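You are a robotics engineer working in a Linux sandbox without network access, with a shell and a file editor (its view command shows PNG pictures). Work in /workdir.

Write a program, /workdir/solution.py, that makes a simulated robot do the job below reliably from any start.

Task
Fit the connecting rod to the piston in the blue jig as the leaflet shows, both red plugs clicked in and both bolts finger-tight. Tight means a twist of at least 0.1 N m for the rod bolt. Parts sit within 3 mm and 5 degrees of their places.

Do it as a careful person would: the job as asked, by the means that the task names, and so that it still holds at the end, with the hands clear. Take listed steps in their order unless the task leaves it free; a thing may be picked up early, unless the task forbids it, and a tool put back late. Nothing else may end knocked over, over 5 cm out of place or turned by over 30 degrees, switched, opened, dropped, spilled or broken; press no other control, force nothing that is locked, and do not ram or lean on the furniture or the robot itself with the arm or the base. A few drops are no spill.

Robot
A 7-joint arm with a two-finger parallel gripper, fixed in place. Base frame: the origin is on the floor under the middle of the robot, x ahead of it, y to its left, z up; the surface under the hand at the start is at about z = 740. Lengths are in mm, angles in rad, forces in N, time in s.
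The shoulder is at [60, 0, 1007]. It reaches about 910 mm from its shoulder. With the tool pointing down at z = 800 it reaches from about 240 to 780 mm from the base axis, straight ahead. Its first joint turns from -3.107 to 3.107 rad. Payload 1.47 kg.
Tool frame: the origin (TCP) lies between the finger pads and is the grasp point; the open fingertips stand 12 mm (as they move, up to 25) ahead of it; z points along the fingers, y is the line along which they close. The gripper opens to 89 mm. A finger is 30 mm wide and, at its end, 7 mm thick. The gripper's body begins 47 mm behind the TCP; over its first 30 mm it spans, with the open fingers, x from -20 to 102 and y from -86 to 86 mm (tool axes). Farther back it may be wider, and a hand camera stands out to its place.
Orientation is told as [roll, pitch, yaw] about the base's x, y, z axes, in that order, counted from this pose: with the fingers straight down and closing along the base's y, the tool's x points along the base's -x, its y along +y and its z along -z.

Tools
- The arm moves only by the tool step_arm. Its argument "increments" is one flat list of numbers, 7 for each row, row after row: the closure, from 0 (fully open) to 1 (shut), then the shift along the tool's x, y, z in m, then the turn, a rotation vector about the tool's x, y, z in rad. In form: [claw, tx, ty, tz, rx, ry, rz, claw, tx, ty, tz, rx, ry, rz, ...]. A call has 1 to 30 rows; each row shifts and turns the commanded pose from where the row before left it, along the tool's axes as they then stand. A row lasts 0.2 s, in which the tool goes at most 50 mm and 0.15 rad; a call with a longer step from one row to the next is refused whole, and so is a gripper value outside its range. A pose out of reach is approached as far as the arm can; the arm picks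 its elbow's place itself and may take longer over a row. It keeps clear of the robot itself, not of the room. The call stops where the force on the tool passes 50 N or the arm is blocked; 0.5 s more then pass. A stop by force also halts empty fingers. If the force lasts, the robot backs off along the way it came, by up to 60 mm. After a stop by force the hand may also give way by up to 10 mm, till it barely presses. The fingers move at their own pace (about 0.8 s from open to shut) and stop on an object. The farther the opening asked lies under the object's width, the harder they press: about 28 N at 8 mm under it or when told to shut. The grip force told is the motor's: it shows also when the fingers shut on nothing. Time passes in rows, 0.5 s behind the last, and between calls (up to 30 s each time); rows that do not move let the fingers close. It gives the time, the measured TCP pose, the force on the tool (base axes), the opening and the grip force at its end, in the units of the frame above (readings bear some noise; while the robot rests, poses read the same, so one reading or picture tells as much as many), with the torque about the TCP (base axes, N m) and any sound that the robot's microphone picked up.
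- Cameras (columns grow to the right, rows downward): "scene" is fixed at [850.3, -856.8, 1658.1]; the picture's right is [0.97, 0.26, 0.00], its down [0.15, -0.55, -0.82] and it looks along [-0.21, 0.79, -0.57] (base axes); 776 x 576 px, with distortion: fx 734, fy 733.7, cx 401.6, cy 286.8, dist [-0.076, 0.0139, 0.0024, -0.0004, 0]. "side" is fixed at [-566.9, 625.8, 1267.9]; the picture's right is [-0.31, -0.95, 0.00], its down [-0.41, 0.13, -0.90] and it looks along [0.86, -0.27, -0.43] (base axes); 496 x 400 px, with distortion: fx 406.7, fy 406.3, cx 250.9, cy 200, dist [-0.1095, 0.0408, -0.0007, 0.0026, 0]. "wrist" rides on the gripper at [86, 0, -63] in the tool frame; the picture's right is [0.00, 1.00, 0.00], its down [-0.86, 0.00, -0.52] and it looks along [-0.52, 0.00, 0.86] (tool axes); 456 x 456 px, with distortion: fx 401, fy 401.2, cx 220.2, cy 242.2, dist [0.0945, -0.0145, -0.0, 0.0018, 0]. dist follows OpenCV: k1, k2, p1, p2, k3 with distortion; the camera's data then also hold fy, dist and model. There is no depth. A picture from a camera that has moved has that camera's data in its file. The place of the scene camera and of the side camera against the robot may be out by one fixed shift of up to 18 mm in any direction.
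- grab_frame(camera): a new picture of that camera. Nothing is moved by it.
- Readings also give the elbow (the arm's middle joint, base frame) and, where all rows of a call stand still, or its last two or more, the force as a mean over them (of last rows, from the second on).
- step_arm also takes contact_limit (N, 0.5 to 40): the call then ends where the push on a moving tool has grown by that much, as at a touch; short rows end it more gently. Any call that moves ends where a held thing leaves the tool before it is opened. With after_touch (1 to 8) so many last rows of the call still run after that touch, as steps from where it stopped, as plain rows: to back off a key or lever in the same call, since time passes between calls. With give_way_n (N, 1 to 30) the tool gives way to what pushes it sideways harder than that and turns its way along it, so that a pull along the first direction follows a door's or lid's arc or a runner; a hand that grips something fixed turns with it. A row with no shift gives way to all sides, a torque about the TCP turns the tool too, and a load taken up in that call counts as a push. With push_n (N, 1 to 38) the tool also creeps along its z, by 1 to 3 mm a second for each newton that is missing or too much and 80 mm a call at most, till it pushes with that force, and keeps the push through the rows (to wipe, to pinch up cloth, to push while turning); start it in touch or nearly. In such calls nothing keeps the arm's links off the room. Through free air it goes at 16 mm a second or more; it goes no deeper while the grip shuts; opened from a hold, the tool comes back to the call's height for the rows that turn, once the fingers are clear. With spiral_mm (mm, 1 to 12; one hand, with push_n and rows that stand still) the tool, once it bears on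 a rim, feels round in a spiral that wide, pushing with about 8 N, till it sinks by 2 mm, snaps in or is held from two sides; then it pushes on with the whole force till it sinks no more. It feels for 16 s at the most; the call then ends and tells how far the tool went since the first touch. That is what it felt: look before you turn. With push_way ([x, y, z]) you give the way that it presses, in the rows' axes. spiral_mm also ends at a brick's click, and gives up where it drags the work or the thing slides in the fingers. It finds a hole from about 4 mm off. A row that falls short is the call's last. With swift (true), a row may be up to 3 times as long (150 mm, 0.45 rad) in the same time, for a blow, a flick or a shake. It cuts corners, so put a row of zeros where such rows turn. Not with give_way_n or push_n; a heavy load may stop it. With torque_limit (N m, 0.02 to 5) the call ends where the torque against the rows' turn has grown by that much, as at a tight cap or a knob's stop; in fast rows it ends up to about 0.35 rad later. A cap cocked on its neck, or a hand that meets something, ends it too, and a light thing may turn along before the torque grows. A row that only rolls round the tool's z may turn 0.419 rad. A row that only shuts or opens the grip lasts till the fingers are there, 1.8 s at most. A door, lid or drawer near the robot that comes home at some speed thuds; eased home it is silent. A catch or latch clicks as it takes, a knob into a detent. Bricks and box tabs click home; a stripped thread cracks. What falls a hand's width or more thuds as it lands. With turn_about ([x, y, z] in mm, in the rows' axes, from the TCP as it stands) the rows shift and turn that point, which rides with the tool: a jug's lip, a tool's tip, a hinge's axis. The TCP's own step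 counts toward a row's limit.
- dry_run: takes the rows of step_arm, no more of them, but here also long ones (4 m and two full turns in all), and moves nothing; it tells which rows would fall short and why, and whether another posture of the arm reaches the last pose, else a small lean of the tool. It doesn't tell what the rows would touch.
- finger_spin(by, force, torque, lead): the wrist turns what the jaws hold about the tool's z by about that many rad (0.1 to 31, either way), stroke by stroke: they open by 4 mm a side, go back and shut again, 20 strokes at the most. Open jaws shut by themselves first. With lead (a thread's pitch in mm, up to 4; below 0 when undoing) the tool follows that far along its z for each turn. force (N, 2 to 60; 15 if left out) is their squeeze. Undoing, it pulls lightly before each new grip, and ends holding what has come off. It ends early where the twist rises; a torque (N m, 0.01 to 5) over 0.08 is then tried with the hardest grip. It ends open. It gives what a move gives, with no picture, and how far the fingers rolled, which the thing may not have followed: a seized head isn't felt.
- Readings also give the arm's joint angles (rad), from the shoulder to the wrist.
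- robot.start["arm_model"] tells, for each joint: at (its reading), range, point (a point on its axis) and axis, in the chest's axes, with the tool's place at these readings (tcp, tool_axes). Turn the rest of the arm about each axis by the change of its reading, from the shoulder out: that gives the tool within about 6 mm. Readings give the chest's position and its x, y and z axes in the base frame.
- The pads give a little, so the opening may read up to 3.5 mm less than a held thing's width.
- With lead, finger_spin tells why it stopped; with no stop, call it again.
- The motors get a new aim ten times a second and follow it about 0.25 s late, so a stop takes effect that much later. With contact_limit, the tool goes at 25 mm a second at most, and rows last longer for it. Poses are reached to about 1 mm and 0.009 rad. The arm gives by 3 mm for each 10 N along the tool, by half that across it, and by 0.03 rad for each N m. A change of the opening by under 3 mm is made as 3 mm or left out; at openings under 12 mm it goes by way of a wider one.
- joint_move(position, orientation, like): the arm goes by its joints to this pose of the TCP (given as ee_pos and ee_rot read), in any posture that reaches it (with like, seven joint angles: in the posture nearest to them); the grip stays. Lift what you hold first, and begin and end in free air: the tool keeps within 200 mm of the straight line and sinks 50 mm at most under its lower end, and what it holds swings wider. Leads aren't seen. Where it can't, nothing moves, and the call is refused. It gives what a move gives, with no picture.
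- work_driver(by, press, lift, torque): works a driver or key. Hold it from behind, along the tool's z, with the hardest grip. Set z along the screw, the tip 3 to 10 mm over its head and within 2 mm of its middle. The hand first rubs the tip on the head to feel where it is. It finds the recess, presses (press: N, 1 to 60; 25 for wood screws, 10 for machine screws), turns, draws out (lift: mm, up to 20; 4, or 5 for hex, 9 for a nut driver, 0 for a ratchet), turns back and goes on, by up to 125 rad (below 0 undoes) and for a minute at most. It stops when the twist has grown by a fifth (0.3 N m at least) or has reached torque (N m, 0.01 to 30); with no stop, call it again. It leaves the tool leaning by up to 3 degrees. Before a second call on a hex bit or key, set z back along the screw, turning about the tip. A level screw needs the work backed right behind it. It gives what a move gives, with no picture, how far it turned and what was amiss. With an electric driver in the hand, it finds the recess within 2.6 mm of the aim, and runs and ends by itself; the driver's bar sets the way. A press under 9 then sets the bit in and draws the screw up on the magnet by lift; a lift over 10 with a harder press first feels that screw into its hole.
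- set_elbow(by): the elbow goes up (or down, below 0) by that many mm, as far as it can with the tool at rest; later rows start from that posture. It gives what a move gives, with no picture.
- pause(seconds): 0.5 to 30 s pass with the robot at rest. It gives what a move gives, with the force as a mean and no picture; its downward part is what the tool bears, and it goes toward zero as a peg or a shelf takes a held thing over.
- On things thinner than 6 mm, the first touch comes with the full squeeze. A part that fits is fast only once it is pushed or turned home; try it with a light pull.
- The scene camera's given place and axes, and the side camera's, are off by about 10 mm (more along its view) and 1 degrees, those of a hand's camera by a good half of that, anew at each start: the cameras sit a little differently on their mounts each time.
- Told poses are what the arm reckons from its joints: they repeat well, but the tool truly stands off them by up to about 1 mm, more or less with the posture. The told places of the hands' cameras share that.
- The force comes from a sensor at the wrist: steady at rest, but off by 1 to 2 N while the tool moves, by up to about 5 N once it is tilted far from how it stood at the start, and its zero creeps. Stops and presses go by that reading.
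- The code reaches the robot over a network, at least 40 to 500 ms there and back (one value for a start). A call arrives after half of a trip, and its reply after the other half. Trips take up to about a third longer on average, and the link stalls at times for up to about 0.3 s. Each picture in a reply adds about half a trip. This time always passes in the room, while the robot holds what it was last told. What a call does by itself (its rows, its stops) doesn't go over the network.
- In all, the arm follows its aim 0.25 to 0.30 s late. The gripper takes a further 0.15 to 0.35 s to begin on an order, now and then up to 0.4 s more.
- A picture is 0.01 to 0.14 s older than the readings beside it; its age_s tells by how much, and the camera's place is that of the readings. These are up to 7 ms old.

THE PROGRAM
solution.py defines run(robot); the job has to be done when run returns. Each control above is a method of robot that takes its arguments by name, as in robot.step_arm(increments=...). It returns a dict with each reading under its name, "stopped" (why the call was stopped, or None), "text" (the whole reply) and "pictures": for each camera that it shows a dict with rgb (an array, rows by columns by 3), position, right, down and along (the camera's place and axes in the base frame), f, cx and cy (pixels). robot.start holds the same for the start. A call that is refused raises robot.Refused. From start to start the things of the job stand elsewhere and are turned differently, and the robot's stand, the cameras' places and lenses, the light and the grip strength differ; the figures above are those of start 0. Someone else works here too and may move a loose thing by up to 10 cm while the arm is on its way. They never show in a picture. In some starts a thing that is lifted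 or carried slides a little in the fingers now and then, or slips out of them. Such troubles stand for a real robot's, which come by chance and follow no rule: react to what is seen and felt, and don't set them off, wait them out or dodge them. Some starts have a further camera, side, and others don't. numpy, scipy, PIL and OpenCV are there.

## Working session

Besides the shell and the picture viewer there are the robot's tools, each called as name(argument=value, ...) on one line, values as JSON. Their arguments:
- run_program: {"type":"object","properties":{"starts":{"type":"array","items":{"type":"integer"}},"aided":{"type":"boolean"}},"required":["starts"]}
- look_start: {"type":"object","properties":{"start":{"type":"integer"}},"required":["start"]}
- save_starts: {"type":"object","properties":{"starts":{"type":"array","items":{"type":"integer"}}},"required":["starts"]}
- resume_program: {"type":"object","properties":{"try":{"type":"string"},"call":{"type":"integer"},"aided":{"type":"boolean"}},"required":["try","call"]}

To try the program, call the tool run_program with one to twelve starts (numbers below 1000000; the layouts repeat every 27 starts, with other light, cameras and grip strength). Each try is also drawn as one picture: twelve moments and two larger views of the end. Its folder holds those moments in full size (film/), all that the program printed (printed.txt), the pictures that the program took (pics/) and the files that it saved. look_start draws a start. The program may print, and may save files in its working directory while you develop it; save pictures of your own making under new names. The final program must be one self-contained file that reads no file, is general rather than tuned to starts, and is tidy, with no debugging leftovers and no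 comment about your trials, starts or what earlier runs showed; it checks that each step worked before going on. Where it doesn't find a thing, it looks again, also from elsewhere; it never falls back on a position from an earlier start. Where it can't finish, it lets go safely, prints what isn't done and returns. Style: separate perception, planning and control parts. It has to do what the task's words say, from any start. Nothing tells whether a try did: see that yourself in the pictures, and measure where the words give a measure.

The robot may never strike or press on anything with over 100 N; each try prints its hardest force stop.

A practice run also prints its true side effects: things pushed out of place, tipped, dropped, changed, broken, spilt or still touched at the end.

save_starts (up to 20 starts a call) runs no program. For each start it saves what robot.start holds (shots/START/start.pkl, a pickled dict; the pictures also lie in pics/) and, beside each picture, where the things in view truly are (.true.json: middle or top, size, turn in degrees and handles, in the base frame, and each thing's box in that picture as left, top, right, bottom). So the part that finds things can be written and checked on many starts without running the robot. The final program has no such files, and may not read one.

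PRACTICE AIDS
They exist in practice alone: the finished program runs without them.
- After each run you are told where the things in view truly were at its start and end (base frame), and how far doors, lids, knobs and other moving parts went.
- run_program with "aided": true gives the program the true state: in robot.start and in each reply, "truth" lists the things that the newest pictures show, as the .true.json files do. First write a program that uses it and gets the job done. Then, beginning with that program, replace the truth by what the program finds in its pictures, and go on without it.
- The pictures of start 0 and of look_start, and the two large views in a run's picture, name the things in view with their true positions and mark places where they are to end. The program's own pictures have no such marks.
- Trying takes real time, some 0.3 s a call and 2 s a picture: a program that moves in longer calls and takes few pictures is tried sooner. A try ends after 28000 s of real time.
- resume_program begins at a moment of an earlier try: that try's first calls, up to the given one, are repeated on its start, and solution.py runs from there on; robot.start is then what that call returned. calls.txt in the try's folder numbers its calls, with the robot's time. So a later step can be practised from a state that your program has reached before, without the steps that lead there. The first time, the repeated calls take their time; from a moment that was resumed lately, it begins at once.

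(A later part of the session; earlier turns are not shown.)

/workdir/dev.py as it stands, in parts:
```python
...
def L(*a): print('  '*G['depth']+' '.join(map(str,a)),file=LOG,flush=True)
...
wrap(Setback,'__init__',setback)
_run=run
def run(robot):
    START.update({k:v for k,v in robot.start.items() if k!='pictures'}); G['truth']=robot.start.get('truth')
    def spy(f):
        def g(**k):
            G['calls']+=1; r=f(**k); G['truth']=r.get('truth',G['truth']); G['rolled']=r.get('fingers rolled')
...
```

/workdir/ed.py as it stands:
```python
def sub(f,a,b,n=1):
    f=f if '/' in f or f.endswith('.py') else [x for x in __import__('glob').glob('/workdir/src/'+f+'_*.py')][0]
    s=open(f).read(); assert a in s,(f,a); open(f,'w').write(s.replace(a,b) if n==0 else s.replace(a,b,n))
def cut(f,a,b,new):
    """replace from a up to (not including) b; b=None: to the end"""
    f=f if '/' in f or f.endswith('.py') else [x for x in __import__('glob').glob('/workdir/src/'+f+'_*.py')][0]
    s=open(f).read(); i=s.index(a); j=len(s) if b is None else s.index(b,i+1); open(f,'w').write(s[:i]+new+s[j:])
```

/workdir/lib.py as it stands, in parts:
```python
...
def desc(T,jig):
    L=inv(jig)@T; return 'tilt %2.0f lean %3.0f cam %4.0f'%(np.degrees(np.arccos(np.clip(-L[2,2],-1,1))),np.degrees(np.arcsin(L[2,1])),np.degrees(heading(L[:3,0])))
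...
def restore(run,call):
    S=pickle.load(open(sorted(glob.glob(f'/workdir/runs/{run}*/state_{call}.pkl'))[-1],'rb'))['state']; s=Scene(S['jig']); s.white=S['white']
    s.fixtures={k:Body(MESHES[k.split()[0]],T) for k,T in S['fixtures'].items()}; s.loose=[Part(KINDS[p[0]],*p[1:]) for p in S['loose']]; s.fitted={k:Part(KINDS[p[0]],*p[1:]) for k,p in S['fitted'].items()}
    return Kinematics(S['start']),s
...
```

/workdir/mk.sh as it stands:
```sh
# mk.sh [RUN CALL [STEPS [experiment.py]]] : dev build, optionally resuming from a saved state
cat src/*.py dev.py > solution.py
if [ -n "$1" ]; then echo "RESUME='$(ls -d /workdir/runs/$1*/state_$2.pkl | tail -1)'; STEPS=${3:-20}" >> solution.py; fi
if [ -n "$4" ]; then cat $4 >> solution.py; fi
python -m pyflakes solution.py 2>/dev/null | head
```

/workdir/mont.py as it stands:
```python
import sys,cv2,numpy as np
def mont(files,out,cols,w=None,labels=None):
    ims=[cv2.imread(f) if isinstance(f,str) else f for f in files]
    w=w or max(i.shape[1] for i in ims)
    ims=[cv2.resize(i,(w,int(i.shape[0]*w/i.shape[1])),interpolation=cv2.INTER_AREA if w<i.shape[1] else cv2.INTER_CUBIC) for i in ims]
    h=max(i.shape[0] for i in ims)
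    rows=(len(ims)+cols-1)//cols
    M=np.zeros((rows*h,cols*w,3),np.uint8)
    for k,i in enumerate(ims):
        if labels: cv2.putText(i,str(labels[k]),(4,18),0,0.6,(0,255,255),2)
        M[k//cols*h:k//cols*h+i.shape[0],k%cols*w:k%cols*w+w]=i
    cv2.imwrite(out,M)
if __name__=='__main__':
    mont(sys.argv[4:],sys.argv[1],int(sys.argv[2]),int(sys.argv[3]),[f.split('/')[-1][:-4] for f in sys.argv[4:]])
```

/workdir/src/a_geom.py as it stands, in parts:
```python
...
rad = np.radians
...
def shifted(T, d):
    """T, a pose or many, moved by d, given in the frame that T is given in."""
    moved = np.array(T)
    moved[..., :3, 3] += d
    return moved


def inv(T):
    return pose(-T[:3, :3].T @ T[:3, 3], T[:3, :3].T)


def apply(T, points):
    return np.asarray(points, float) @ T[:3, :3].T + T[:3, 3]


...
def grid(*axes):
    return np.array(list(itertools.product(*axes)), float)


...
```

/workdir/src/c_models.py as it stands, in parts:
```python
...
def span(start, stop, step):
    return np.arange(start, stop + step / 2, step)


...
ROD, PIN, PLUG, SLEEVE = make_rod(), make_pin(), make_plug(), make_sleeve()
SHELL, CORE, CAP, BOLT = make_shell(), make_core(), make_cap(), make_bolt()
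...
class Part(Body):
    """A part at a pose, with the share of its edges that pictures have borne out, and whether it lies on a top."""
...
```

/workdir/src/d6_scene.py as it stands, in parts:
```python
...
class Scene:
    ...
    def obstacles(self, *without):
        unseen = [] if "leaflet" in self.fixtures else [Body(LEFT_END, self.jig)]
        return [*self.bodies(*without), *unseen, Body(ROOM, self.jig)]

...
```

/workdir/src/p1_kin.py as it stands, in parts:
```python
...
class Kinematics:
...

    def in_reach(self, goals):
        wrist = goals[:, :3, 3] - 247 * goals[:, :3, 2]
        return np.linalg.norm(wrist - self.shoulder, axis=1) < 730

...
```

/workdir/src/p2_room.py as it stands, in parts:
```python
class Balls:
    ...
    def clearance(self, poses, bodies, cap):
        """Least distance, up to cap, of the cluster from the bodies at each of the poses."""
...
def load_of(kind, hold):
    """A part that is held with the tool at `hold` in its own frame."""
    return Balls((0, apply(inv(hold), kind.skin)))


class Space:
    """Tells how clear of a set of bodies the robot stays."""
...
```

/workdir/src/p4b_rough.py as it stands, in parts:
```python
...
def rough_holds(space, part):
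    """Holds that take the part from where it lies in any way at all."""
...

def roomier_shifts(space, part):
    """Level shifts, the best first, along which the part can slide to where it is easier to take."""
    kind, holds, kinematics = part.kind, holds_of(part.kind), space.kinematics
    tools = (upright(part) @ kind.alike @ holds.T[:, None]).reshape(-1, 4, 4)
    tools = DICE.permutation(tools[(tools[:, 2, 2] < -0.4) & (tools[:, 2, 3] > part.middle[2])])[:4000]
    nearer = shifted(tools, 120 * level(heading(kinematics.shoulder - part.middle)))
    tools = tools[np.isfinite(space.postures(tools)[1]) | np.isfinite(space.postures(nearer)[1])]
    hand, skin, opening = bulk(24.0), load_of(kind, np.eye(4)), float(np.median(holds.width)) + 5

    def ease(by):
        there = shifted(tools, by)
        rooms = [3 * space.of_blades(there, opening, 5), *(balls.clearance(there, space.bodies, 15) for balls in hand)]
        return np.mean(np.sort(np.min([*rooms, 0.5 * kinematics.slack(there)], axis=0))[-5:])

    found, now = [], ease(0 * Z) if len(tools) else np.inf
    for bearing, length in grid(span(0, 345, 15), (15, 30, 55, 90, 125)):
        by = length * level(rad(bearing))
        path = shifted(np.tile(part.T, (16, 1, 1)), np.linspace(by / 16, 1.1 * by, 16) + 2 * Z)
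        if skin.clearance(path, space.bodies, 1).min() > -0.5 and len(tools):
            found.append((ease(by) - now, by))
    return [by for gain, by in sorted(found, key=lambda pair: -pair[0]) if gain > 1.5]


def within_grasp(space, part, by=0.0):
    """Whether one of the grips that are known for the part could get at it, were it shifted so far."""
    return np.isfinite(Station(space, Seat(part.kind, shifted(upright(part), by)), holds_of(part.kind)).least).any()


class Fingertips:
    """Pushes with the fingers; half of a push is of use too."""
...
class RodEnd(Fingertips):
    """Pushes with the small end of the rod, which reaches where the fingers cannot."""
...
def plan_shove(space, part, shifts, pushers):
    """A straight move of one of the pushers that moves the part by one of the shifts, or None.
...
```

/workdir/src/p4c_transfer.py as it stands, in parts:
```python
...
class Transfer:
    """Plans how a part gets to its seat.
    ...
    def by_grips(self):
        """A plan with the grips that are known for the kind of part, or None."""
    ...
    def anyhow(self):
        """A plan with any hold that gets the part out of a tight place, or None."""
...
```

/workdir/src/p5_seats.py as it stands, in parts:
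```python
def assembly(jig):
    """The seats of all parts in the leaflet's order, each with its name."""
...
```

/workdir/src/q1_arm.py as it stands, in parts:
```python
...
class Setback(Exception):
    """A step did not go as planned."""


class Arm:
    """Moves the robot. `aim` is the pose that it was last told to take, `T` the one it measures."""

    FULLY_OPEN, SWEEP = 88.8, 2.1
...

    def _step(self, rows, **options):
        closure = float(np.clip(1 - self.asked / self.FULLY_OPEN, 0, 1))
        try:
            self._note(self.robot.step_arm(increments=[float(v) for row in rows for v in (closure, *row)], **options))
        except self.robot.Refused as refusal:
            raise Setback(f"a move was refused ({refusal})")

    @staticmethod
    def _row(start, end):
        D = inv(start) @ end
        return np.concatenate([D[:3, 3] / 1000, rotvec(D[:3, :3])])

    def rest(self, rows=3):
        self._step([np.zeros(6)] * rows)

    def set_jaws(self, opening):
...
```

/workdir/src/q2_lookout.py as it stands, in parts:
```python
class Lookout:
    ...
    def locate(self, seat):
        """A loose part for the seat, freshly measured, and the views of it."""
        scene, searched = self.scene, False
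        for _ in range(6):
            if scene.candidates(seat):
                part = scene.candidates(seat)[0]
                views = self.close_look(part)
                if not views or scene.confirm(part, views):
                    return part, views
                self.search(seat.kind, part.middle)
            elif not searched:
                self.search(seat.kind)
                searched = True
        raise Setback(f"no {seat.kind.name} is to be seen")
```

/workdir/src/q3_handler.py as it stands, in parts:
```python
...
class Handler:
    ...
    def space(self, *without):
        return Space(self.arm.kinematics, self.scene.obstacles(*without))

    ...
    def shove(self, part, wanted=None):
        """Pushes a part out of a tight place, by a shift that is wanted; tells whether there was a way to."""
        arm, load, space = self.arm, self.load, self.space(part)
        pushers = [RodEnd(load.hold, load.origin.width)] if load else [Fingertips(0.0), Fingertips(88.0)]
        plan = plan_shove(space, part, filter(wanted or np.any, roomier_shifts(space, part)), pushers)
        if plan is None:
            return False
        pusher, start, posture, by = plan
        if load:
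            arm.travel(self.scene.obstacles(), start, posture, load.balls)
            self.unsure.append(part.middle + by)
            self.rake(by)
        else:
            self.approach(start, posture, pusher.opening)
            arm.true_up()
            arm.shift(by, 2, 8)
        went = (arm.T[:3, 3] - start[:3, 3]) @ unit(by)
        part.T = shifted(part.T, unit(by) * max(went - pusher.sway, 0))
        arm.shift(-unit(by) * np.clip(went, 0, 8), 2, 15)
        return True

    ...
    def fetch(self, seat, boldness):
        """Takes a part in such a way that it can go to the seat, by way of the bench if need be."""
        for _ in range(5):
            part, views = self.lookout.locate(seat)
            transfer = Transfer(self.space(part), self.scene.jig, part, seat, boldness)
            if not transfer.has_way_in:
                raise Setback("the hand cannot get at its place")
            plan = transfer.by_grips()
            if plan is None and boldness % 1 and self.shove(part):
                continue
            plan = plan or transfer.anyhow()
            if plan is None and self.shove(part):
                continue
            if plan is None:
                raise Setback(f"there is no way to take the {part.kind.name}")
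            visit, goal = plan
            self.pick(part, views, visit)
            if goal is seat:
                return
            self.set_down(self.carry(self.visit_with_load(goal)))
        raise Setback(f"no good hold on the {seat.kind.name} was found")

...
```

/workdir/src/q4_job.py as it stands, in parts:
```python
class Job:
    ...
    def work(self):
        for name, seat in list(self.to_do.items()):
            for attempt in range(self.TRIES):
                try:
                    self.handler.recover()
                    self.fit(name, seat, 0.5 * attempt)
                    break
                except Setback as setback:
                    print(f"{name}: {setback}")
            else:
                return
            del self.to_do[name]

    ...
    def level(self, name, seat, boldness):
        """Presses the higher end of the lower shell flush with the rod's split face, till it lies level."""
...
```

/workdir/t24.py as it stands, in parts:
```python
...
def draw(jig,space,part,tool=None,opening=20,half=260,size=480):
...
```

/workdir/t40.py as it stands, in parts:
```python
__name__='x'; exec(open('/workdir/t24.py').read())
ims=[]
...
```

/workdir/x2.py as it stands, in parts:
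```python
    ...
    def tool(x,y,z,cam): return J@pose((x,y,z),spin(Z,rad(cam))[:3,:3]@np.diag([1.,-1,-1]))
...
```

```bash
cd /workdir; export OMP_NUM_THREADS=1 OPENBLAS_NUM_THREADS=1; cat > /tmp/e.py <<'E'
from ed import *
cut('p1','    def in_reach','    @staticmethod','''    def slack(self, goals):
        """By how much the arm could stretch beyond the goals."""
        return 695 - np.linalg.norm(goals[:, :3, 3] - 247 * goals[:, :3, 2] - self.shoulder, axis=1)

    def in_reach(self, goals):
        return self.slack(goals) > -30

''')
E
python /tmp/e.py; cat > t49.py <<'E'
# t49.py RUN [CALL] : offline rake_out plans from the state before the rod
exec(open('/workdir/lib.py').read())
run=sys.argv[1]; call=sys.argv[2] if len(sys.argv)>2 else min(int(f.split('_')[-1][:-4]) for f in glob.glob(f'/workdir/runs/{run}*/state_*.pkl'))
K,s=restore(run,call); J=s.jig; seats=assembly(J); rod=[p for p in s.loose if p.kind is ROD][0]
visit,_=Transfer(Space(K,s.obstacles(rod)),J,rod,seats['rod'],0).by_grips(); s.loose.remove(rod)
built=[Part(x.kind,x.T) for x in seats.values() if x.kind is not BOLT]; later=Space(K,[*s.obstacles(*s.loose),*built])
for part in s.loose:
    if part.lying and not within_grasp(later,part):
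        t=time.time(); space=Space(K,s.obstacles(part)); sh=roomier_shifts(space,part); ok=[by for by in sh if all(within_grasp(later,part,by*k) for k in (1,.8))]
        print(part.kind.name,apply(inv(J),part.middle).round(),len(sh),'ok',[(b@J[:3,:2]).round().tolist() for b in ok[:8]],'%.0fs'%(time.time()-t))
        if len(sys.argv)>3 and part.kind.name!=sys.argv[3]: continue
        p=plan_shove(space,part,ok,[RodEnd(visit.hold,visit.width)]); print('   ',p and (apply(inv(J),p[1][:3,3]).round(),desc(p[1],J),(p[3]@J[:3,:2]).round()),'%.0fs'%(time.time()-t),flush=True)
E
python t49.py 051_start24 95 shell & python t49.py 051_start17; wait
```

```text
shell [389.  96.  13.] 30 ok [[-23.0, -87.0], [-32.0, -121.0], [0.0, -125.0], [-27.0, -48.0], [0.0, -90.0], [-14.0, -53.0], [-26.0, -15.0], [-21.0, -21.0]] 7s
    (array([384.,  53., 114.]), 'tilt 44 lean   1 cam   78', array([-25., -94.])) 53s
pin [-48. 124.  14.] 1 ok [] 10s
shell [403. 114.  13.] 34 ok [[-45.0, -78.0]] 4s
    None 47s
bolt [-115.  147.    7.] 1 ok [[27.0, -48.0]] 6s
```

```bash
cd /workdir; export OMP_NUM_THREADS=1 OPENBLAS_NUM_THREADS=1; cat t24.py | head -30; cat > t50.py <<'E'
__name__='x'; exec(open('/workdir/t24.py').read())
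K,s=restore('051_start24',95); jig=J=s.jig; seats=assembly(J); rod=[p for p in s.loose if p.kind is ROD][0]; s.loose.remove(rod)
built=[Part(x.kind,x.T) for x in seats.values() if x.kind is not BOLT]; later=Space(K,[*s.obstacles(*s.loose),*built])
part=[p for p in s.loose if p.kind is SHELL and apply(inv(J),p.middle)[0]>390][0]; space=Space(K,s.obstacles(part))
im=draw(jig,space,part,half=230,size=460)[:460].copy(); c=apply(inv(jig),part.middle); skin=load_of(part.kind,np.eye(4))
for bearing,length in grid(span(120,345,15),(30,55,90,125,160)):
    by=length*level(rad(bearing))@J[:3,:3].T; path=shifted(np.tile(part.T,(16,1,1)),np.linspace(by/16,1.1*by,16)+2*Z)
    if skin.clearance(path,space.bodies,1).min()>-.5:
        e=apply(inv(jig),part.middle+by); cv2.circle(im,(int(e[0]-c[0]+230),int(230-e[1]+c[1]*0)),3,(0,200,0) if within_grasp(later,part,by) else (255,0,255),-1)
cv2.imwrite('v/a.png',cv2.resize(im,None,fx=1.5,fy=1.5))
E
python t50.py
```

```text
exec(open('/workdir/lib.py').read())
def state_near(st,p,stage):
    """scene when the step `stage` begins; the part nearest p is the one asked for"""
    K,jig,fixed,parts=scene_of(st); done=[]
    me=min(parts,key=lambda x:np.linalg.norm(apply(inv(jig),x.middle)[:2]-p)); parts.remove(me)
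    for n,seat in assembly(jig).items():
        if n==stage: return jig,Space(K,[*fixed.values(),*parts,*done]),me,seat
        c=[x for x in parts if x.kind is seat.kind]
        if c: parts.remove(c[0])
        done.append(Part(seat.kind,seat.T))
CASES={5:((81,6),'front bolt'),16:((82,28),'front bolt'),9:((138,141),'front bolt'),12:((-238,131),'front bolt'),8:((54,125),'front sleeve'),13:((44,115),'front sleeve'),15:((-3,131),'front sleeve'),18:((9,112),'front sleeve')}
def draw(jig,space,part,tool=None,opening=20,half=260,size=480):
    c=apply(inv(jig),part.middle); ims=[]
    for ax in((0,1,2),(0,2,1)):
        im=np.full((size,size,3),255,np.uint8); s=size/(2*half); o=np.array([c[0],0 if ax[1]==1 else 200])
        P=lambda p:np.round(((p[...,list(ax[:2])]-o)*[s,-s]+size/2)).astype(np.int32)
        tris=[(t,b) for b in [*space.bodies,part] if b.mesh not in(ROOM,PEDESTAL) for t in apply(inv(jig)@b.T,b.mesh.triangles)]
        for t,b in sorted(tris,key=lambda x:x[0][:,ax[2]].mean()*(1 if ax[2]==2 else -1)):
            g=int(np.clip(220-t[:,2].mean()*.8,30,230)); cv2.fillConvexPoly(im,P(t),(0,0,255) if b is part else (g,g,g))
        if ax[1]==1: cv2.line(im,tuple(P(np.array([-999,WALL,0]))),tuple(P(np.array([999,WALL,0]))),(0,120,0),1); cv2.circle(im,tuple(P(apply(inv(jig),space.kinematics.shoulder))),5,(255,0,0),-1)
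        if tool is not None:
            for B in [*bulk(float(opening)),blades(float(opening))]:
                for p,r in zip(apply(inv(jig)@tool,B.centres),B.radii): cv2.circle(im,tuple(P(p)),int(r*s),(255,100,0),1)
        ims.append(im)
    return np.vstack(ims)
if __name__=='__main__':
  ims=[]
  for st,(p,stage) in CASES.items():
    jig,space,part,seat=state_near(st,np.array(p),stage); t=time.time()
    h=holds_of(part.kind); pick=Station(space,Seat(part.kind,upright(part)),h); r=rough_holds(space,part)
```

View /workdir/v/a.png

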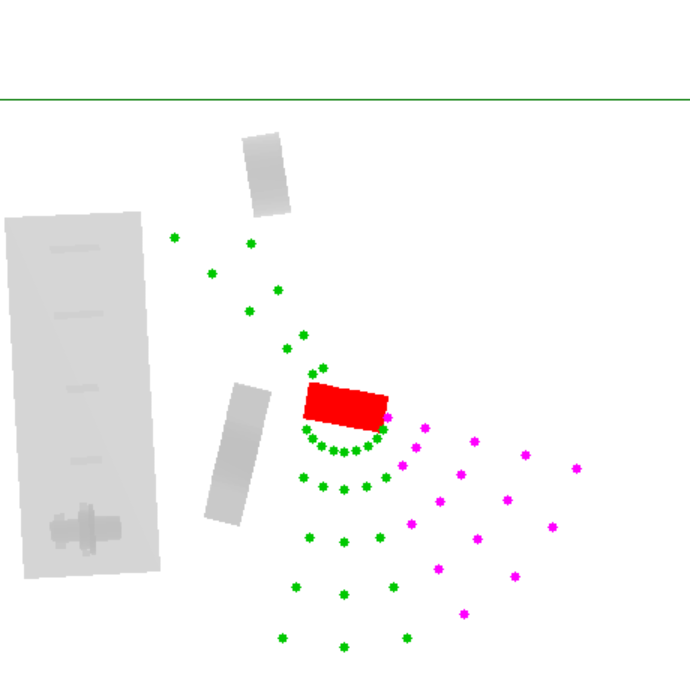

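```bash
cd /workdir; export OMP_NUM_THREADS=1 OPENBLAS_NUM_THREADS=1; sed -i 's/apply(inv(J),p.middle)\[0\]>390/apply(inv(J),p.middle)[1]>90/' t50.py; python t50.py
```

```text
(no output)
```

View /workdir/v/a.png

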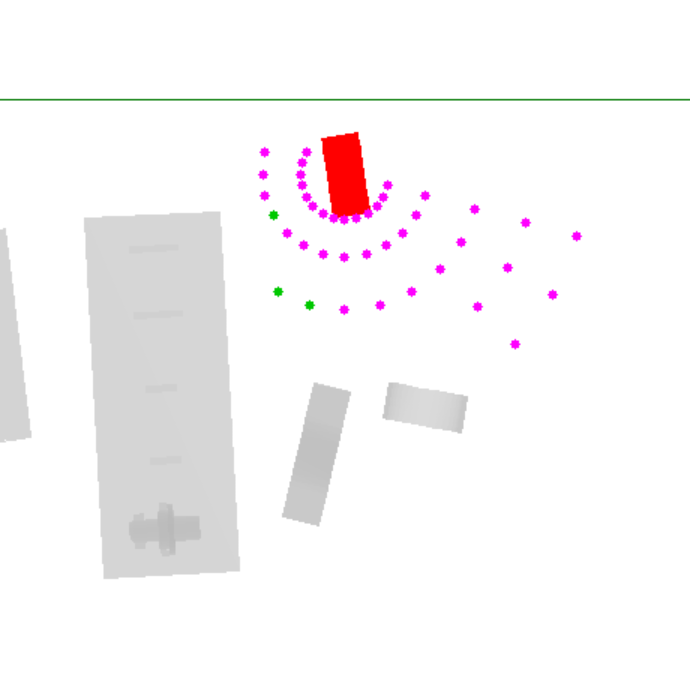

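```bash
cd /workdir; export OMP_NUM_THREADS=1 OPENBLAS_NUM_THREADS=1; grep -h -A3 "ROUGH" runs/04[5-9]*/log.txt runs/05*/log.txt | grep "ROUGH\|picked\|!!!" | cut -c1-150; grep -n "shell" runs/051_start17/log.txt | cut -c1-200 | head -12;  grep -n "^SHELL" -B3 -A12 src/c_models.py; cat src/p4c_transfer.py
```

```text
  ROUGH ('[ 59.8 108.9  36. ] tilt 7 lean 6 cam -76', 'w 16.0 op 20', 'STAGE [400.  38.   8.]') 34s
  picked op 12.0 refit 0.8 mm 0.1 deg [c264 p52]
  ROUGH None 47s
  ROUGH ('[-92.1  30.2  25.5] tilt 0 lean 0 cam -178', 'w 52.0 op 56', 'STAGE [429.7 -73.9   8.2]') 37s
  picked op 49.7 refit 0.7 mm 0.0 deg [c582 p119]
  ROUGH ('[-243.8  133.5   29.5] tilt 19 lean 0 cam -58', 'w 20.0 op 24', 'STAGE [431.1 -58.4   8.2]') 25s
  picked op 16.5 refit 4.1 mm 0.1 deg [c695 p133]
  ROUGH ('[-53.6 133.9  31.7] tilt 21 lean -3 cam -119', 'w 16.0 op 20', 'STAGE [140. -97.   8.]') 29s
  picked op 11.9 refit 1.3 mm 0.1 deg [c320 p62]
  ROUGH ('[333.  -46.2  42.2] tilt 7 lean -7 cam -56', 'w 28.0 op 32', 'STAGE [ 140. -112.    0.]') 20s
  picked op 24.1 refit 1.1 mm 0.0 deg [c588 p116]
  ROUGH ('[200.9  13.   33.9] tilt 17 lean -4 cam 4', 'w 80.0 op 84', 'STAGE [ 495.6 -203.5   21.2]') 61s
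  picked op 26.5 refit 25.3 mm 0.5 deg [c262 p67]
  ROUGH ('[172.7 111.7  44.2] tilt 12 lean 2 cam -81', 'w 36.0 op 40', 'STAGE [420. -82.  28.]') 25s
  picked op 32.4 refit 1.7 mm 0.0 deg [c611 p135]
  ROUGH ('[381.1  83.6  40.3] tilt 37 lean -17 cam -89', 'w 28.0 op 32', 'STAGE [ 120. -127.    0.]') 18s
  picked op 24.1 refit 3.3 mm 0.1 deg [c557 p117]
  ROUGH None 28s
  ROUGH ('[-92.7 103.6  28.7] tilt 2 lean -2 cam -62', 'w 8.0 op 12', 'STAGE [ 125.7 -138.     8.2]') 30s
  picked op 7.1 refit 0.9 mm 0.1 deg [c909 p184]
  ROUGH ('[-59.7 115.9  32.8] tilt 41 lean -8 cam -128', 'w 68.0 op 72', 'STAGE [ 180.  -127.    13.7]') 37s
  picked op 65.2 refit 1.1 mm 0.0 deg [c169 p38]
  ROUGH ('[380.3  98.2  40.1] tilt 38 lean -38 cam -31', 'w 28.0 op 32', 'STAGE [ 100. -127.    0.]') 20s
  !!! the jaws did not close on the shell as they should [c501 p100]
  ROUGH ('[392.3 103.8  40.1] tilt 39 lean -39 cam -27', 'w 28.0 op 32', 'STAGE [ 100. -127.    0.]') 21s
  !!! the jaws did not close on the shell as they should [c550 p112]
  ROUGH ('[401.9 111.4  38.4] tilt 73 lean 13 cam 109', 'w 36.0 op 40', 'STAGE [ 100. -127.    0.]') 22s
  !!! the jaws did not close on the shell as they should [c600 p124]
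6:review 25 new: plug [286.8 -83.   26.9] z[-1.    0.01 -0.  ] 0.44; plug [-209.4  -25.1   26.9] z[ 1.   -0.09  0.  ] 0.39; core [-73.5 120.2  28. ] lying 0.45; pin [ -66.  -121.2   13.7] lying 0.47; 
15:  SHOVE shell [388.7  95.6  -0.3] lying 0.61 None 0s
114:== lower shell 0.0 [c418 p89] clock 858 real 1122 cpu 248
115:  confirm True shell [ 423.7 -102.5   26.1] lying 0.72 by 0.4 mm 0.2 deg [c425 p91]
151:== upper shell 0.0 [c539 p113] clock 1076 real 1337 cpu 262
152:  confirm True shell [388.3  95.3  -0.2] lying 0.56 by 0.5 mm 0.0 deg [c547 p115]
160:  confirm True shell [ 119.9 -130.1   -0.1] lying 0.65 by 4.8 mm 0.7 deg [c570 p119]
277:FINAL pin [-1  0  0]/19; lower shell [-1  0  0]/1; core [-1  0 -1]/56; upper shell [-1  1 -1]/179;
218-
219-
220-ROD, PIN, PLUG, SLEEVE = make_rod(), make_pin(), make_plug(), make_sleeve()
221:SHELL, CORE, CAP, BOLT = make_shell(), make_core(), make_cap(), make_bolt()
222-STOCK = {ROD: 1, PIN: 1, PLUG: 2, SLEEVE: 2, SHELL: 2, CORE: 1, CAP: 1, BOLT: 2}
223-
224-
225-class Part(Body):
226-    """A part at a pose, with the share of its edges that pictures have borne out, and whether it lies on a top."""
227-
228-    def __init__(self, kind, T, share=0.0, lying=False):
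229-        super().__init__(kind.mesh, T)
230-        self.kind, self.share, self.lying, self.length = kind, share, lying, 0.0
231-
232-
233-def fingertip(opening):
def clear_spots(space, jig, radius):
    """Places on the bench, the roomiest first, where a part can be set down to take it anew."""
    places = grid(span(-300, 560, 20), span(BENCH[0, 1] + max(radius + 10, 45), BENCH[1, 1] - 70, 15), [0])
    spots, things = apply(jig, places), [body for body in space.bodies if body.mesh is not ROOM]

    def room_at(height, cap):
        return np.min([body.mesh.distance(apply(inv(body.T), spots + Z * height), cap) for body in things], axis=0)

    reach = np.linalg.norm((spots - space.kinematics.shoulder)[:, :2], axis=1)
    merit = (room_at(15, 70) / 70 + np.minimum(room_at(130, 170), WALL - places[:, 1]) / 170 - np.abs(reach - 470) / 250
             + np.minimum(places[:, 1] - BENCH[0, 1], 100) / 120 + np.minimum(BENCH[1, 0] - places[:, 0], 150) / 200)
    merit[room_at(8, 80) < min(radius, 50) + 10] = -np.inf
    while np.isfinite(merit.max()):
        spot = spots[np.argmax(merit)]
        yield spot
        merit[np.linalg.norm(spots - spot, axis=1) < 90] = -np.inf


def stages(space, spot, kind, rests, all_round=False):
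    """Poses that lay a part on the spot, clear of all else, in each of the rests and turned every way that matters."""
    skin = load_of(kind, np.eye(4))
    for rest, yaw in itertools.product(rests, span(0, 330, 30)):
        if all_round or abs(rest[2, 2]) < 0.99 or yaw < (1 if kind.lathed else 180):
            T = spin(Z, rad(yaw)) @ rest
            T = shifted(T, spot - [*apply(T, kind.mesh.middle)[:2], apply(T, kind.mesh.corners)[:, 2].min()])
            if skin.clearance(shifted(T, 6 * Z)[None], space.bodies, 5)[0] > 4:
                yield T


class Transfer:
    """Plans how a part gets to its seat.

    A plan is the visit that picks the part up and the seat to bring it to: its own, or one on the bench
    from which it can be taken in a better way. The bolder the plan, the more the choice is left to chance.
    """

    REGRASP_COST, DEAD_END_COST = 2.0, 30.0

    def __init__(self, space, jig, part, seat, boldness):
        self.space, self.part, self.boldness, self.holds = space, part, boldness, holds_of(part.kind)
        self.spots = list(itertools.islice(clear_spots(space, jig, part.mesh.radius), 4))
        self.place = self._station(seat)
        self.to_place = self.holds.cost + self.place.least
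        self.has_way_in = np.isfinite(self.to_place.min())
        self.laying = [(drop, spread, 0.15 * drop + extra) for drop in part.kind.drops
                       for spread, extra in ((13, 0), (7, 0.6), (4, 1.2))]

    def _station(self, seat):
        station = Station(self.space, seat, self.holds)
        station.cost += self.boldness * DICE.random((self.holds.family.max() + 1, len(station.alike)))[self.holds.family]
        return station

    def by_grips(self):
        """A plan with the grips that are known for the kind of part, or None."""
        kind, holds = self.part.kind, self.holds
        pick = self._station(Seat(kind, upright(self.part), runs=(165, 60, 14) if kind is ROD else (45, 14)))
        best, visits = cheapest([pick, self.place], holds.cost)
        plan, to_pick = visits and (visits[0], self.place.seat), holds.cost + pick.least
        if not np.isfinite(to_pick.min()) or best < self.REGRASP_COST + 0.5 * to_pick.min() + self.to_place.min():
            return plan
        if plan and kind is ROD:
            return plan
        first = Station(self.space, pick.seat, holds[holds.best_of_each_family(to_pick)])
        cost, staged = self._by_way_of_bench(first, kind.rests, best, self._few(self.to_place), options=self.laying)
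        if cost > self.DEAD_END_COST and not kind.lathed:
            first = Station(self.space, pick.seat, holds[np.isfinite(to_pick)])
            staged = self._by_way_of_bench(first, kind.rests, cost, self._in_two_steps(), options=self.laying)[1] or staged
        return staged or plan

    def anyhow(self):
        """A plan with any hold that gets the part out of a tight place, or None."""
        part, holds = self.part, rough_holds(self.space, self.part)
        if not len(holds):
            return None
        source = Seat(part.kind, part.T, runs=(45, 14, 5), options=[(0, 4, 0)], steepest=rad(100))
        return self._by_way_of_bench(Station(self.space, source, holds, AS_IT_IS), [pose(R=part.T[:3, :3])], np.inf,
                                     self._few(self.to_place), options=[(0, 4, 0), (3, 4, 1), (7, 4, 2)],
                                     steepest=rad(100))[1]

    def _few(self, costs):
        """The best hold of each family, at these costs."""
        return Holds(self.holds.T, self.holds.width, costs)[self.holds.best_of_each_family(costs)]

    def _from_stage(self, T, holds):
        """The least cost of taking the part from where it is laid at T, and on to its seat, with one of the holds."""
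        return self.REGRASP_COST + np.min(Station(self.space, Seat(self.part.kind, T), holds).least + holds.cost)

    def _in_two_steps(self):
        """The holds, with their costs, that bring the part to its seat at once or by way of the bench."""
        kind, holds, costs, direct = self.part.kind, self.holds, self.to_place, self._few(self.to_place)
        for T in (T for spot in self.spots[:1] for T in stages(self.space, spot, kind, kind.rests)):
            onward = self._from_stage(T, direct)
            if np.isfinite(onward):
                laid = Station(self.space, Seat(kind, T, options=self.laying), holds).least
                costs = np.minimum(costs, onward + 0.5 * (holds.cost + laid))
        return Holds(holds.T, holds.width, costs)[np.isfinite(costs)]

    def _by_way_of_bench(self, first, rests, best, second, **manner):
        """The cost and the plan with a hold of the first station, a rest and a second hold; or best and None."""
        space, kind, plan = self.space, self.part.kind, None
        for spot in self.spots:
            for T in stages(space, spot, kind, rests, first.alike is AS_IT_IS):
                there = Station(space, Seat(kind, T, **manner), first.holds, first.alike)
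                if np.isfinite(there.least).any():
                    dead_end = self.DEAD_END_COST if T[2, :3] @ upright(self.part)[2, :3] > 0.9 else np.inf
                    onward = min(self._from_stage(T, second), dead_end) + self.boldness * DICE.random()
                    if onward + 0.5 * np.min(there.least + first.least + first.holds.cost) < best:
                        cost, visits = cheapest([first, there], first.holds.cost)
                        if onward + 0.5 * cost < best:
                            best, plan = onward + 0.5 * cost, (visits[0], there.seat)
            if best < second.cost.min() + 7 or len(second) > 400 and best < self.DEAD_END_COST:
                break
        return best, plan
```

```bash
cd /workdir; export OMP_NUM_THREADS=1 OPENBLAS_NUM_THREADS=1; cat > t51.py <<'E'
exec(open('/workdir/lib.py').read())
mode=sys.argv[1]
K,s=restore('051_start24',95 if mode=='rod' else 441); J=s.jig; seats=assembly(J)
part=[p for p in s.loose if p.kind is SHELL and apply(inv(J),p.middle)[1]>90][0]
if mode=='rod':
    rod=[p for p in s.loose if p.kind is ROD][0]; visit,_=Transfer(Space(K,s.obstacles(rod)),J,rod,seats['rod'],0).by_grips(); s.loose.remove(rod); P=[RodEnd(visit.hold,visit.width)]
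else: P=[Fingertips(0.),Fingertips(88.)]
space=Space(K,s.obstacles(part)); sh=roomier_shifts(space,part); print([(b@J[:3,:2]).round().tolist() for b in sh])
if mode!='rod':
    r=rough_holds(space,part); print(r.cost[:5],desc(part.T@r.T[0],J))
for by in [[-40,-35],[-53,-14],[-20,-80],[0,-55],[-30,0]]:
    t=time.time(); p=plan_shove(space,part,[J[:3,:2]@by],P); print(mode,by,p and (p[0].opening,apply(inv(J),p[1][:3,3]).round(),desc(p[1],J),(p[3]@J[:3,:2]).round()),'%.0fs'%(time.time()-t),flush=True)
E
python t51.py rod & python t51.py tips; wait; grep -n "def make_shell" -A24 src/c_models.py
```

```text
[[-45.0, -78.0], [-23.0, -87.0], [-48.0, -27.0], [-53.0, -14.0], [-39.0, -39.0], [-55.0, 0.0], [-28.0, -48.0], [-53.0, 14.0], [-0.0, -90.0], [-14.0, -53.0], [32.0, -121.0], [-26.0, -15.0], [-29.0, -8.0], [-21.0, -21.0], [-30.0, 0.0], [-15.0, -26.0], [-0.0, -55.0], [23.0, -87.0], [-29.0, 8.0], [-8.0, -29.0], [-26.0, 15.0], [-13.0, -7.0], [-14.0, -4.0], [-11.0, -11.0], [-0.0, -30.0], [-15.0, 0.0], [-8.0, -13.0], [14.0, -53.0], [-14.0, 4.0], [-4.0, -14.0], [-13.0, 8.0], [-0.0, -15.0], [62.0, -108.0], [8.0, -29.0], [-11.0, 11.0], [4.0, -14.0]]
[0.38 0.44 0.42 0.38 0.36] tilt 51 lean  25 cam  118
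tips [-40, -35] (0.0, array([426.,  86.,  33.]), 'tilt 53 lean -48 cam  -38', array([-42., -37.])) 16s
[[-45.0, -78.0], [-23.0, -87.0], [-48.0, -27.0], [-53.0, -14.0], [-39.0, -39.0], [-55.0, 0.0], [-28.0, -48.0], [-53.0, 14.0], [-0.0, -90.0], [-14.0, -53.0], [-26.0, -15.0], [-29.0, -8.0], [-21.0, -21.0], [-30.0, 0.0], [-15.0, -26.0], [-0.0, -55.0], [23.0, -87.0], [-29.0, 8.0], [-8.0, -29.0], [-26.0, 15.0], [-13.0, -7.0], [-14.0, -4.0], [-11.0, -11.0], [-0.0, -30.0], [-15.0, 0.0], [-8.0, -13.0], [14.0, -53.0], [-14.0, 4.0], [-4.0, -14.0], [-13.0, 8.0], [-0.0, -15.0], [8.0, -29.0], [-11.0, 11.0], [4.0, -14.0]]
rod [-40, -35] (24.0, array([373., 101., 128.]), 'tilt 35 lean  -7 cam   17', array([-45., -40.])) 39s
tips [-53, -14] (0.0, array([419.,  93.,  40.]), 'tilt 60 lean  22 cam  111', array([-56., -15.])) 16s
rod [-53, -14] (24.0, array([359.,  99., 120.]), 'tilt 40 lean  -0 cam   10', array([-60., -16.])) 39s
tips [-20, -80] (88.0, array([417., 101.,  35.]), 'tilt 58 lean   3 cam   36', array([-21., -83.])) 32s
tips [0, -55] (88.0, array([416., 102.,  31.]), 'tilt 58 lean   2 cam   35', array([ -0., -58.])) 31s
rod [-20, -80] None 42s
tips [-30, 0] (0.0, array([424.,  83.,  31.]), 'tilt 51 lean  34 cam  124', array([-33.,  -0.])) 15s
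rod [0, -55] None 40s
rod [-30, 0] (24.0, array([365.,  97., 123.]), 'tilt 37 lean  -0 cam   18', array([-37.,  -0.])) 36s
184:def make_shell():
185-    mesh = Mesh([prism(arc(26.4, 0, np.pi, 16) + arc(24.4, np.pi, 0, 16), -11.85, 11.85)])
186-    bow = np.array([(0, *p) for p in arc(25.4, 0, np.pi, 80)])
187-    grips = [Grip(23.7, X, -Z, (0, 0, 25.4), bow, 14, span(-45, 45, 15), span(-12, 12, 6), span(3, 13, 2), reserve=8),
188-             Grip(23.7, X, -Z, (0, 0, 25.4), bow, 14, span(135, 225, 15), span(-24, 24, 6), span(-5, 5, 1), reserve=8),
189-             Grip(52.8, Y, -Z, (0, 0, 1), grid(span(-11, 11, 2), [0], (1, 4)), 10, span(-180, 165, 15), span(-15, 15, 5),
190-                  (-0.5, 2, 6, 10), 1.0, reserve=10)]
191-    return Kind("shell", mesh, "copper", [np.eye(4), UPSIDE_DOWN, Z_TO_X], grips, drops=(0, 14, 19))
192-
193-
194-def make_core():
195-    profile = [(0, -16), (28, -16), (28, -13.7), (24.15, -13.7), (24.15, 13.7), (28, 13.7), (28, 16), (0, 16)]
196-    disc = np.array([(*p, 0) for p in grid(span(-27, 27, 3), span(-27, 27, 3)) if np.hypot(*p) < 27])
197-    grips = [Grip(32, Z, -X, (0, 0, 0), disc, 70, [0], [0], span(-12, 8, 4)),
198-             Grip(56, Y, -Z, (0, 0, 0), grid([0], [0], (-14.7, 14.7)), 2, span(0, 60, 15), span(-12, 12, 4),
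199-                  span(0, 16, 4), 1.0)]
200-    return Kind("core", Mesh([lathe(profile, 32)]), "yellow", [Z_TO_X, np.eye(4)], grips, True, True)
201-
202-
203-def make_cap():
204-    mesh = Mesh([half_bearing(CAP_BOSS)], [hole_mark((0, y, CAP_BOSS), 4.4) for y in (-BOLT_SPAN, BOLT_SPAN)])
205-    grips = [Grip(24, X, -Z, (0, 0, 30), on_face(mesh, 11, 30), 70, span(-50, 50, 10), span(-12, 12, 3),
206-                  span(0, 9, 1.5))]
207-    return Kind("cap", mesh, "grey", [np.eye(4), Z_TO_X], grips)
208-
```

```bash
cd /workdir; export OMP_NUM_THREADS=1 OPENBLAS_NUM_THREADS=1; grep -n "^==" runs/051_start24/log.txt | cut -c1-80; cat > /tmp/e.py <<'E'
from ed import *
cut('q3','            plan = transfer.by_grips()','            if plan is None:\n                raise','''            plan = transfer.by_grips()
            if plan is None:
                plan = transfer.anyhow()
                if (plan is None or boldness % 1 or aslant(plan[0].tool)) and self.shove(part):
                    continue
''')
sub('q3','for _ in range(5):\n            part, views','for _ in range(6):\n            part, views')
sub('/workdir/src/p4b_rough.py','def roomier_shifts','''def aslant(tool):
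    """Whether jaws that shut at this pose are apt to squeeze a part out along the bench."""
    return abs(tool[2, 1]) > math.sin(rad(20)) or -tool[2, 2] < math.cos(rad(48))


def roomier_shifts''')
sub('q4','''                except Setback as setback:
                    print(f"{name}: {setback}")''','''                except TROUBLES as setback:
                    print(f"{name}: {setback}")''')
sub('q4','''        except Setback as setback:
            print(f"survey''','''        except TROUBLES as setback:
            print(f"survey''')
sub('q4','''    except Setback as setback:
        print(f"withdrawing''','''    except TROUBLES as setback:
        print(f"withdrawing''')
sub('q1','''planned."""

''','''planned."""


TROUBLES = (Setback, ArithmeticError, LookupError, ValueError)

''')
sub('dev.py',"_run=run\n","""_run=run
def print(*a,**k):
    import builtins; builtins.print(*a,**k); e=sys.exc_info()[1]
    if e is not None and not isinstance(e,(Setback,SystemError)): L('CRASH',traceback.format_exc())
""")
E
python /tmp/e.py; sh mk.sh 051_start24 483 1
```

```text
7:== rod 0.0 [c95 p24] clock 163 real 251 cpu 70
25:== pin 0.0 [c137 p34] clock 361 real 680 cpu 249
47:== right plug 0.0 [c220 p45] clock 608 real 971 cpu 325
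59:== left plug 0.0 [c253 p50] clock 692 real 1049 cpu 328
71:== rear sleeve 0.0 [c282 p55] clock 753 real 1112 cpu 331
82:== front sleeve 0.0 [c315 p62] clock 827 real 1189 cpu 344
98:== lower shell 0.0 [c377 p76] clock 961 real 1315 cpu 362
119:== core 0.0 [c441 p87] clock 1103 real 1452 cpu 378
130:== upper shell 0.0 [c483 p96] clock 1190 real 1529 cpu 382
136:== upper shell 0.5 [c501 p100] clock 1252 real 1592 cpu 405
146:== upper shell 1.0 [c550 p112] clock 1360 real 1691 cpu 432
156:== upper shell 1.5 [c600 p124] clock 1472 real 1795 cpu 465
```

```bash
cd /workdir; export OMP_NUM_THREADS=1 OPENBLAS_NUM_THREADS=1; cat roll.py | head -20; python roll.py 048_start12 048_start14 048_start19 048_start21 048_start23 051_start17 051_start20 051_start22 2>&1 | cut -c1-250;  sed -n '/== cap/,$p' runs/051_start22/log.txt | cut -c1-150
```

```text
# roll.py RUN.. : true tilt of the lower shell after each step
import sys,glob,pickle,re,numpy as np
for a in sys.argv[1:]:
  for f in sorted(glob.glob(f'/workdir/runs/{a}*/shots.pkl')):
    try: d=pickle.load(open(f,'rb')); log=open(f.replace('shots.pkl','log.txt')).read()
    except Exception: continue
    J=d['jig']; steps=[(int(c),n) for n,c in re.findall(r'== (.*?) [\d.]+ \[c(\d+)',log)]; out={}
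    for s in d['shots']:
        step=[n for c,n in steps if c<s['call']]
        for t in s['truth'] or []:
            p=(np.array(t['centre'])-J[:3,3])@J[:3,:3]
            if step and t['name']=='bearing shell' and abs(p[0])<10 and abs(p[1])<10 and 170<p[2]<216:
                v=t['tilt'] if p[2]<196 else 180-t['tilt']; l=out.setdefault(step[-1].replace(' shell','').replace(' bolt',''),[])
                if (p[2]<196 or len(step)>9) and l[-1:]!=[v]: l.append(v)
    if out: print(f.split('/')[-2],' | '.join('%s %s'%(k,' '.join(map(str,v))) for k,v in out.items()))
048_start12 upper 1 | cap 1 | rear 1 3 | front 3 4 5
048_start14 lower 0 | core 0 | upper 0 1 | cap 1 | rear 1 2 | front 2 4
048_start19 upper 0 | cap 0 | rear 0 | front 0
048_start21 upper 0 | cap 0 | rear 0 | front 0 1
048_start23 lower 12 0 | core 0 | upper 0 | cap 0 | rear 0 2 3 | front 3
051_start17 upper 1 | cap 1 0 | rear 0 1 | front 1
051_start20 lower 3 0 | core 0 | upper 0 2 | cap 2 0 | rear 0 | front 0
051_start22 lower 0 | core 0 1 | upper 1 | cap 1 | rear 1 3 | front 3 5
== cap 0.0 [c460 p96] clock 1094 real 1253 cpu 196
  confirm True cap [447.7 -85.5   0.2] lying 0.66 by 0.2 mm 0.0 deg [c466 p98]
  plan ('[447.7 -85.5  53.7] tilt 0 lean 0 cam 19', 'w 24.0 op 37', '') 0s
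  picked op 24.0 refit 1.0 mm 0.1 deg [c475 p100]
  carried [ -0.    0.8 249.9] tilt 0 lean -0 cam 90 gap 0 op 32.0 [c477 p100]
  pads 0.67 [0.9 0.8] -0.1 deg true [ 0. -0. -0.] tilt 0 p101
  carried [  0.4  -0.1 250.7] tilt 0 lean -0 cam 90 gap 0 op 32.0 [c480 p101]
  jig seen [ 0.   0.2 -0. ]
  advanced short -1.2 [  0.7   0.8 249.6] F[-0.6 -0.8  1.5] op 24.0  [c484 p102]
  left [  0.6  -0.2 292.9] F[-0.6  0.7 -0.2] op 32.0  [c486 p102]
  check 0.70 [0.4 0.3 0.3] r[-0.1 -0.3 -0.2] true [ 1. -0. -0.] tilt 0 [c493 p104]
  check 0.69 [-0.4  0.8 -0.7] r[-0.   0.  -0.1] true [ 0. -1. -1.] tilt 12 [c501 p106]
== rear bolt 0.0 [c501 p106] clock 1172 real 1336 cpu 199
  confirm True bolt [   2.4 -159.8    8.4] lying 0.64 by 0.1 mm 0.1 deg [c512 p108]
  plan ('[   4.8 -176.1   32.3] tilt 7 lean 0 cam 99', 'w 13.6 op 27', '') 3s
  true_up 0.9 0.003 -> 0.8 0.005
  picked op 13.2 refit 0.9 mm 0.1 deg [c524 p110]
  carried [ 20.7  36.5 247.1] tilt 90 lean 0 cam 180 gap 8 op 21.6 [c528 p110]
  pads 0.52 [-0.3 -0.3] 5.1 deg true [-0.  0. -0.] tilt 4 p111
  carried [ 23.1  36.4 244.9] tilt 95 lean -0 cam 179 gap 8 op 21.6 [c531 p111]
  jig seen [-0.3  0.2  0.1]
  touch 4 [ 22.8  36.7 273.5] F[-0.  -0.8  0.1] op 13.2 the force on the tool changed by as much as w to go 14.6 [c534 p112]
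  advanced short 28.5 [ 22.8  36.7 273.5] F[-0.  -0.8  0.1] op 13.2 the force on the tool changed by as much as w [c534 p112]
  spiral 5 3 moved [  1.7  -0.9 -32.1] [ 24.5  35.8 241.4] F[ 0.3 -0.9  1.6] op 13.2 it sank and bears again, or is held from two  [c535 p112]
  pads 0.47 [-0. -0.] 0.0 deg true [-0. -0. -0.] tilt 0 p113
  left [ 24.8  35.9 285.9] F[-0.3 -1.  -0.2] op 22.0  [c539 p113]
  check 0.55 [ 0.6 -0.4  5.2] r[-0.1  0.4  0. ] true [ 1. -0. -1.] tilt 0 [c548 p115]
  jig seen [0.5 0.5 0.9]
  advanced short -0.2 [  1.2  37.8 253.4] F[-0.6  0.4  0.1] op 25.2  [c554 p116]
  stroke q7 2.10 [  0.8  37.1 253. ] F[-0.6  0.4  0.1] op 14.8  [-0.1, -0.06, -0.01]
  stroke q7 2.10 [  1.   36.9 252.5] F[ 0.1 -3.1  0.2] op 14.8  [-0.23, 0.1, 0.02]
  stroke q7 2.10 [  0.7  37.1 252.4] F[-0.9  0.5 -1.8] op 14.8  [-0.11, -0.06, -0.01]
  TILT 2 roll_to g [c569 p116]
  stroke q7 2.10 [  0.8  36.8 252.4] F[-1.2 -2.3 -1. ] op 14.8  [-0.17, -0.06, -0.01]
  stroke q7 2.10 [  1.   36.9 252.4] F[-1.7 -3.   0. ] op 14.8  [-0.2, -0.05, 0.02]
  stroke q7 2.10 [  0.8  36.9 252.6] F[-0.8  0.7 -1.6] op 14.8  [-0.09, -0.07, -0.01]
  stroke q7 -1.63 [  0.2  36.6 253. ] F[-2.1  0.1  0.3] op 13.2 the torque grew by the amount asked; the comm [-0.08, -0.04, -0.04]
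  TILT 3 g tighten [c584 p116]
  screw True None [  0.8  36.8 252.5] F[-0.9  0.8  0.5] op 23.2  [c586 p116]
  check 0.57 [0.5 0.2 0.1] r[ 0.   0.3 -0. ] true [ 0. -0. -1.] tilt 0 [c594 p118]
== front bolt 0.0 [c594 p118] clock 1415 real 1730 cpu 208
  confirm True bolt [-242.    10.5   16.4] lying 0.59 by 1.9 mm 2.1 deg [c601 p120]
  plan ('[-231.1   -8.8   37.1] tilt 8 lean -0 cam 120', 'w 13.6 op 27', '') 1s
  picked op 13.2 refit 0.7 mm 0.1 deg [c610 p122]
  carried [-14.9 -27.9 253. ] tilt 75 lean -0 cam 150 gap 8 op 21.6 [c613 p122]
  pads 0.55 [-0.4 -1.2] 5.3 deg true [ 1. -0. -0.] tilt 4 p123
  carried [-16.7 -26.6 250.7] tilt 80 lean -0 cam 152 gap 8 op 21.6 [c616 p123]
  jig seen [0.8 0.1 0. ]
  true_up 0.9 0.005 -> 0.9 0.009
  advanced short -1.0 [-15.3 -26.2 249.7] F[-1.1 -1.   1.3] op 13.2  [c621 p124]
  left [-14.9 -25.8 295.5] F[-1.3 -1.   1.5] op 22.0  [c623 p124]
  check 0.54 [1.  0.3 5.2] r[ 0.1 -0.7  0. ] true [ 0. -0. -1.] tilt 0 [c631 p126]
  jig seen [0.8 0.1 0.3]
  advanced short -0.3 [  1.  -36.3 252.7] F[-0.8  0.4  0.8] op 24.8  [c637 p127]
  stroke q7 2.02 [  0.8 -36.  251.9] F[-1.3  0.7 -3.7] op 13.2  [-0.2, -0.02, 0.02]
  stroke q7 2.04 [  1.1 -36.4 251.8] F[-0.8  1.3 -1.3] op 12.8  [-0.13, -0.04, -0.01]
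  stroke q7 2.03 [  1.  -36.7 251.5] F[-1.5  0.1  0.2] op 13.2  [-0.21, -0.04, 0.0]
  TILT 4 rest set_jaws [c651 p127]
  stroke q7 2.03 [  0.8 -36.2 251.7] F[-0.8  1.6 -1.6] op 12.8  [-0.18, 0.01, 0.0]
  stroke q7 2.04 [  0.8 -36.8 251.9] F[-1.1 -1.1  0.3] op 13.2  [-0.18, 0.01, 0.01]
  stroke q7 1.94 [  1.  -36.3 251.8] F[0.6 0.1 0.4] op 13.2 the torque grew by the amount asked; the comm [-0.16, -0.03, -0.08]
  TILT 5 g tighten [c663 p127]
  screw True None [ -0.  -36.4 251.9] F[-1.   0.6 -0. ] op 24.0  [c665 p127]
  check 0.63 [-0.3  0.1  0.6] r[-0.3 -0.1 -0. ] true [ 0. -0. -1.] tilt 0 [c672 p129]
FINAL pin [ 1 -1  0]/39; lower shell [ 2 -2  0]/5; core [ 1  0 -1]/5; upper shell [2 1 0]/175;
end [c673 p129] clock 1610 real 2008 cpu 215
```

```bash
cd /workdir; cat x6.py; grep -n "finger_spin" runs/051_start22/calls.txt | cut -c1-700
```

```text
def experiment(job):
    s=job.scene; p=min((p for p in s.loose if p.kind is BOLT),key=lambda p:np.linalg.norm(at(p.middle)[:2]-[-201,-150])); s.loose.remove(p)
    s.fitted['rear bolt']=Part(BOLT,job.seats['rear bolt'].short(5)); job.arm.shift(35*Z,4,10)
584:584 1397.5 s finger_spin
663:663 1593.3 s finger_spin
```

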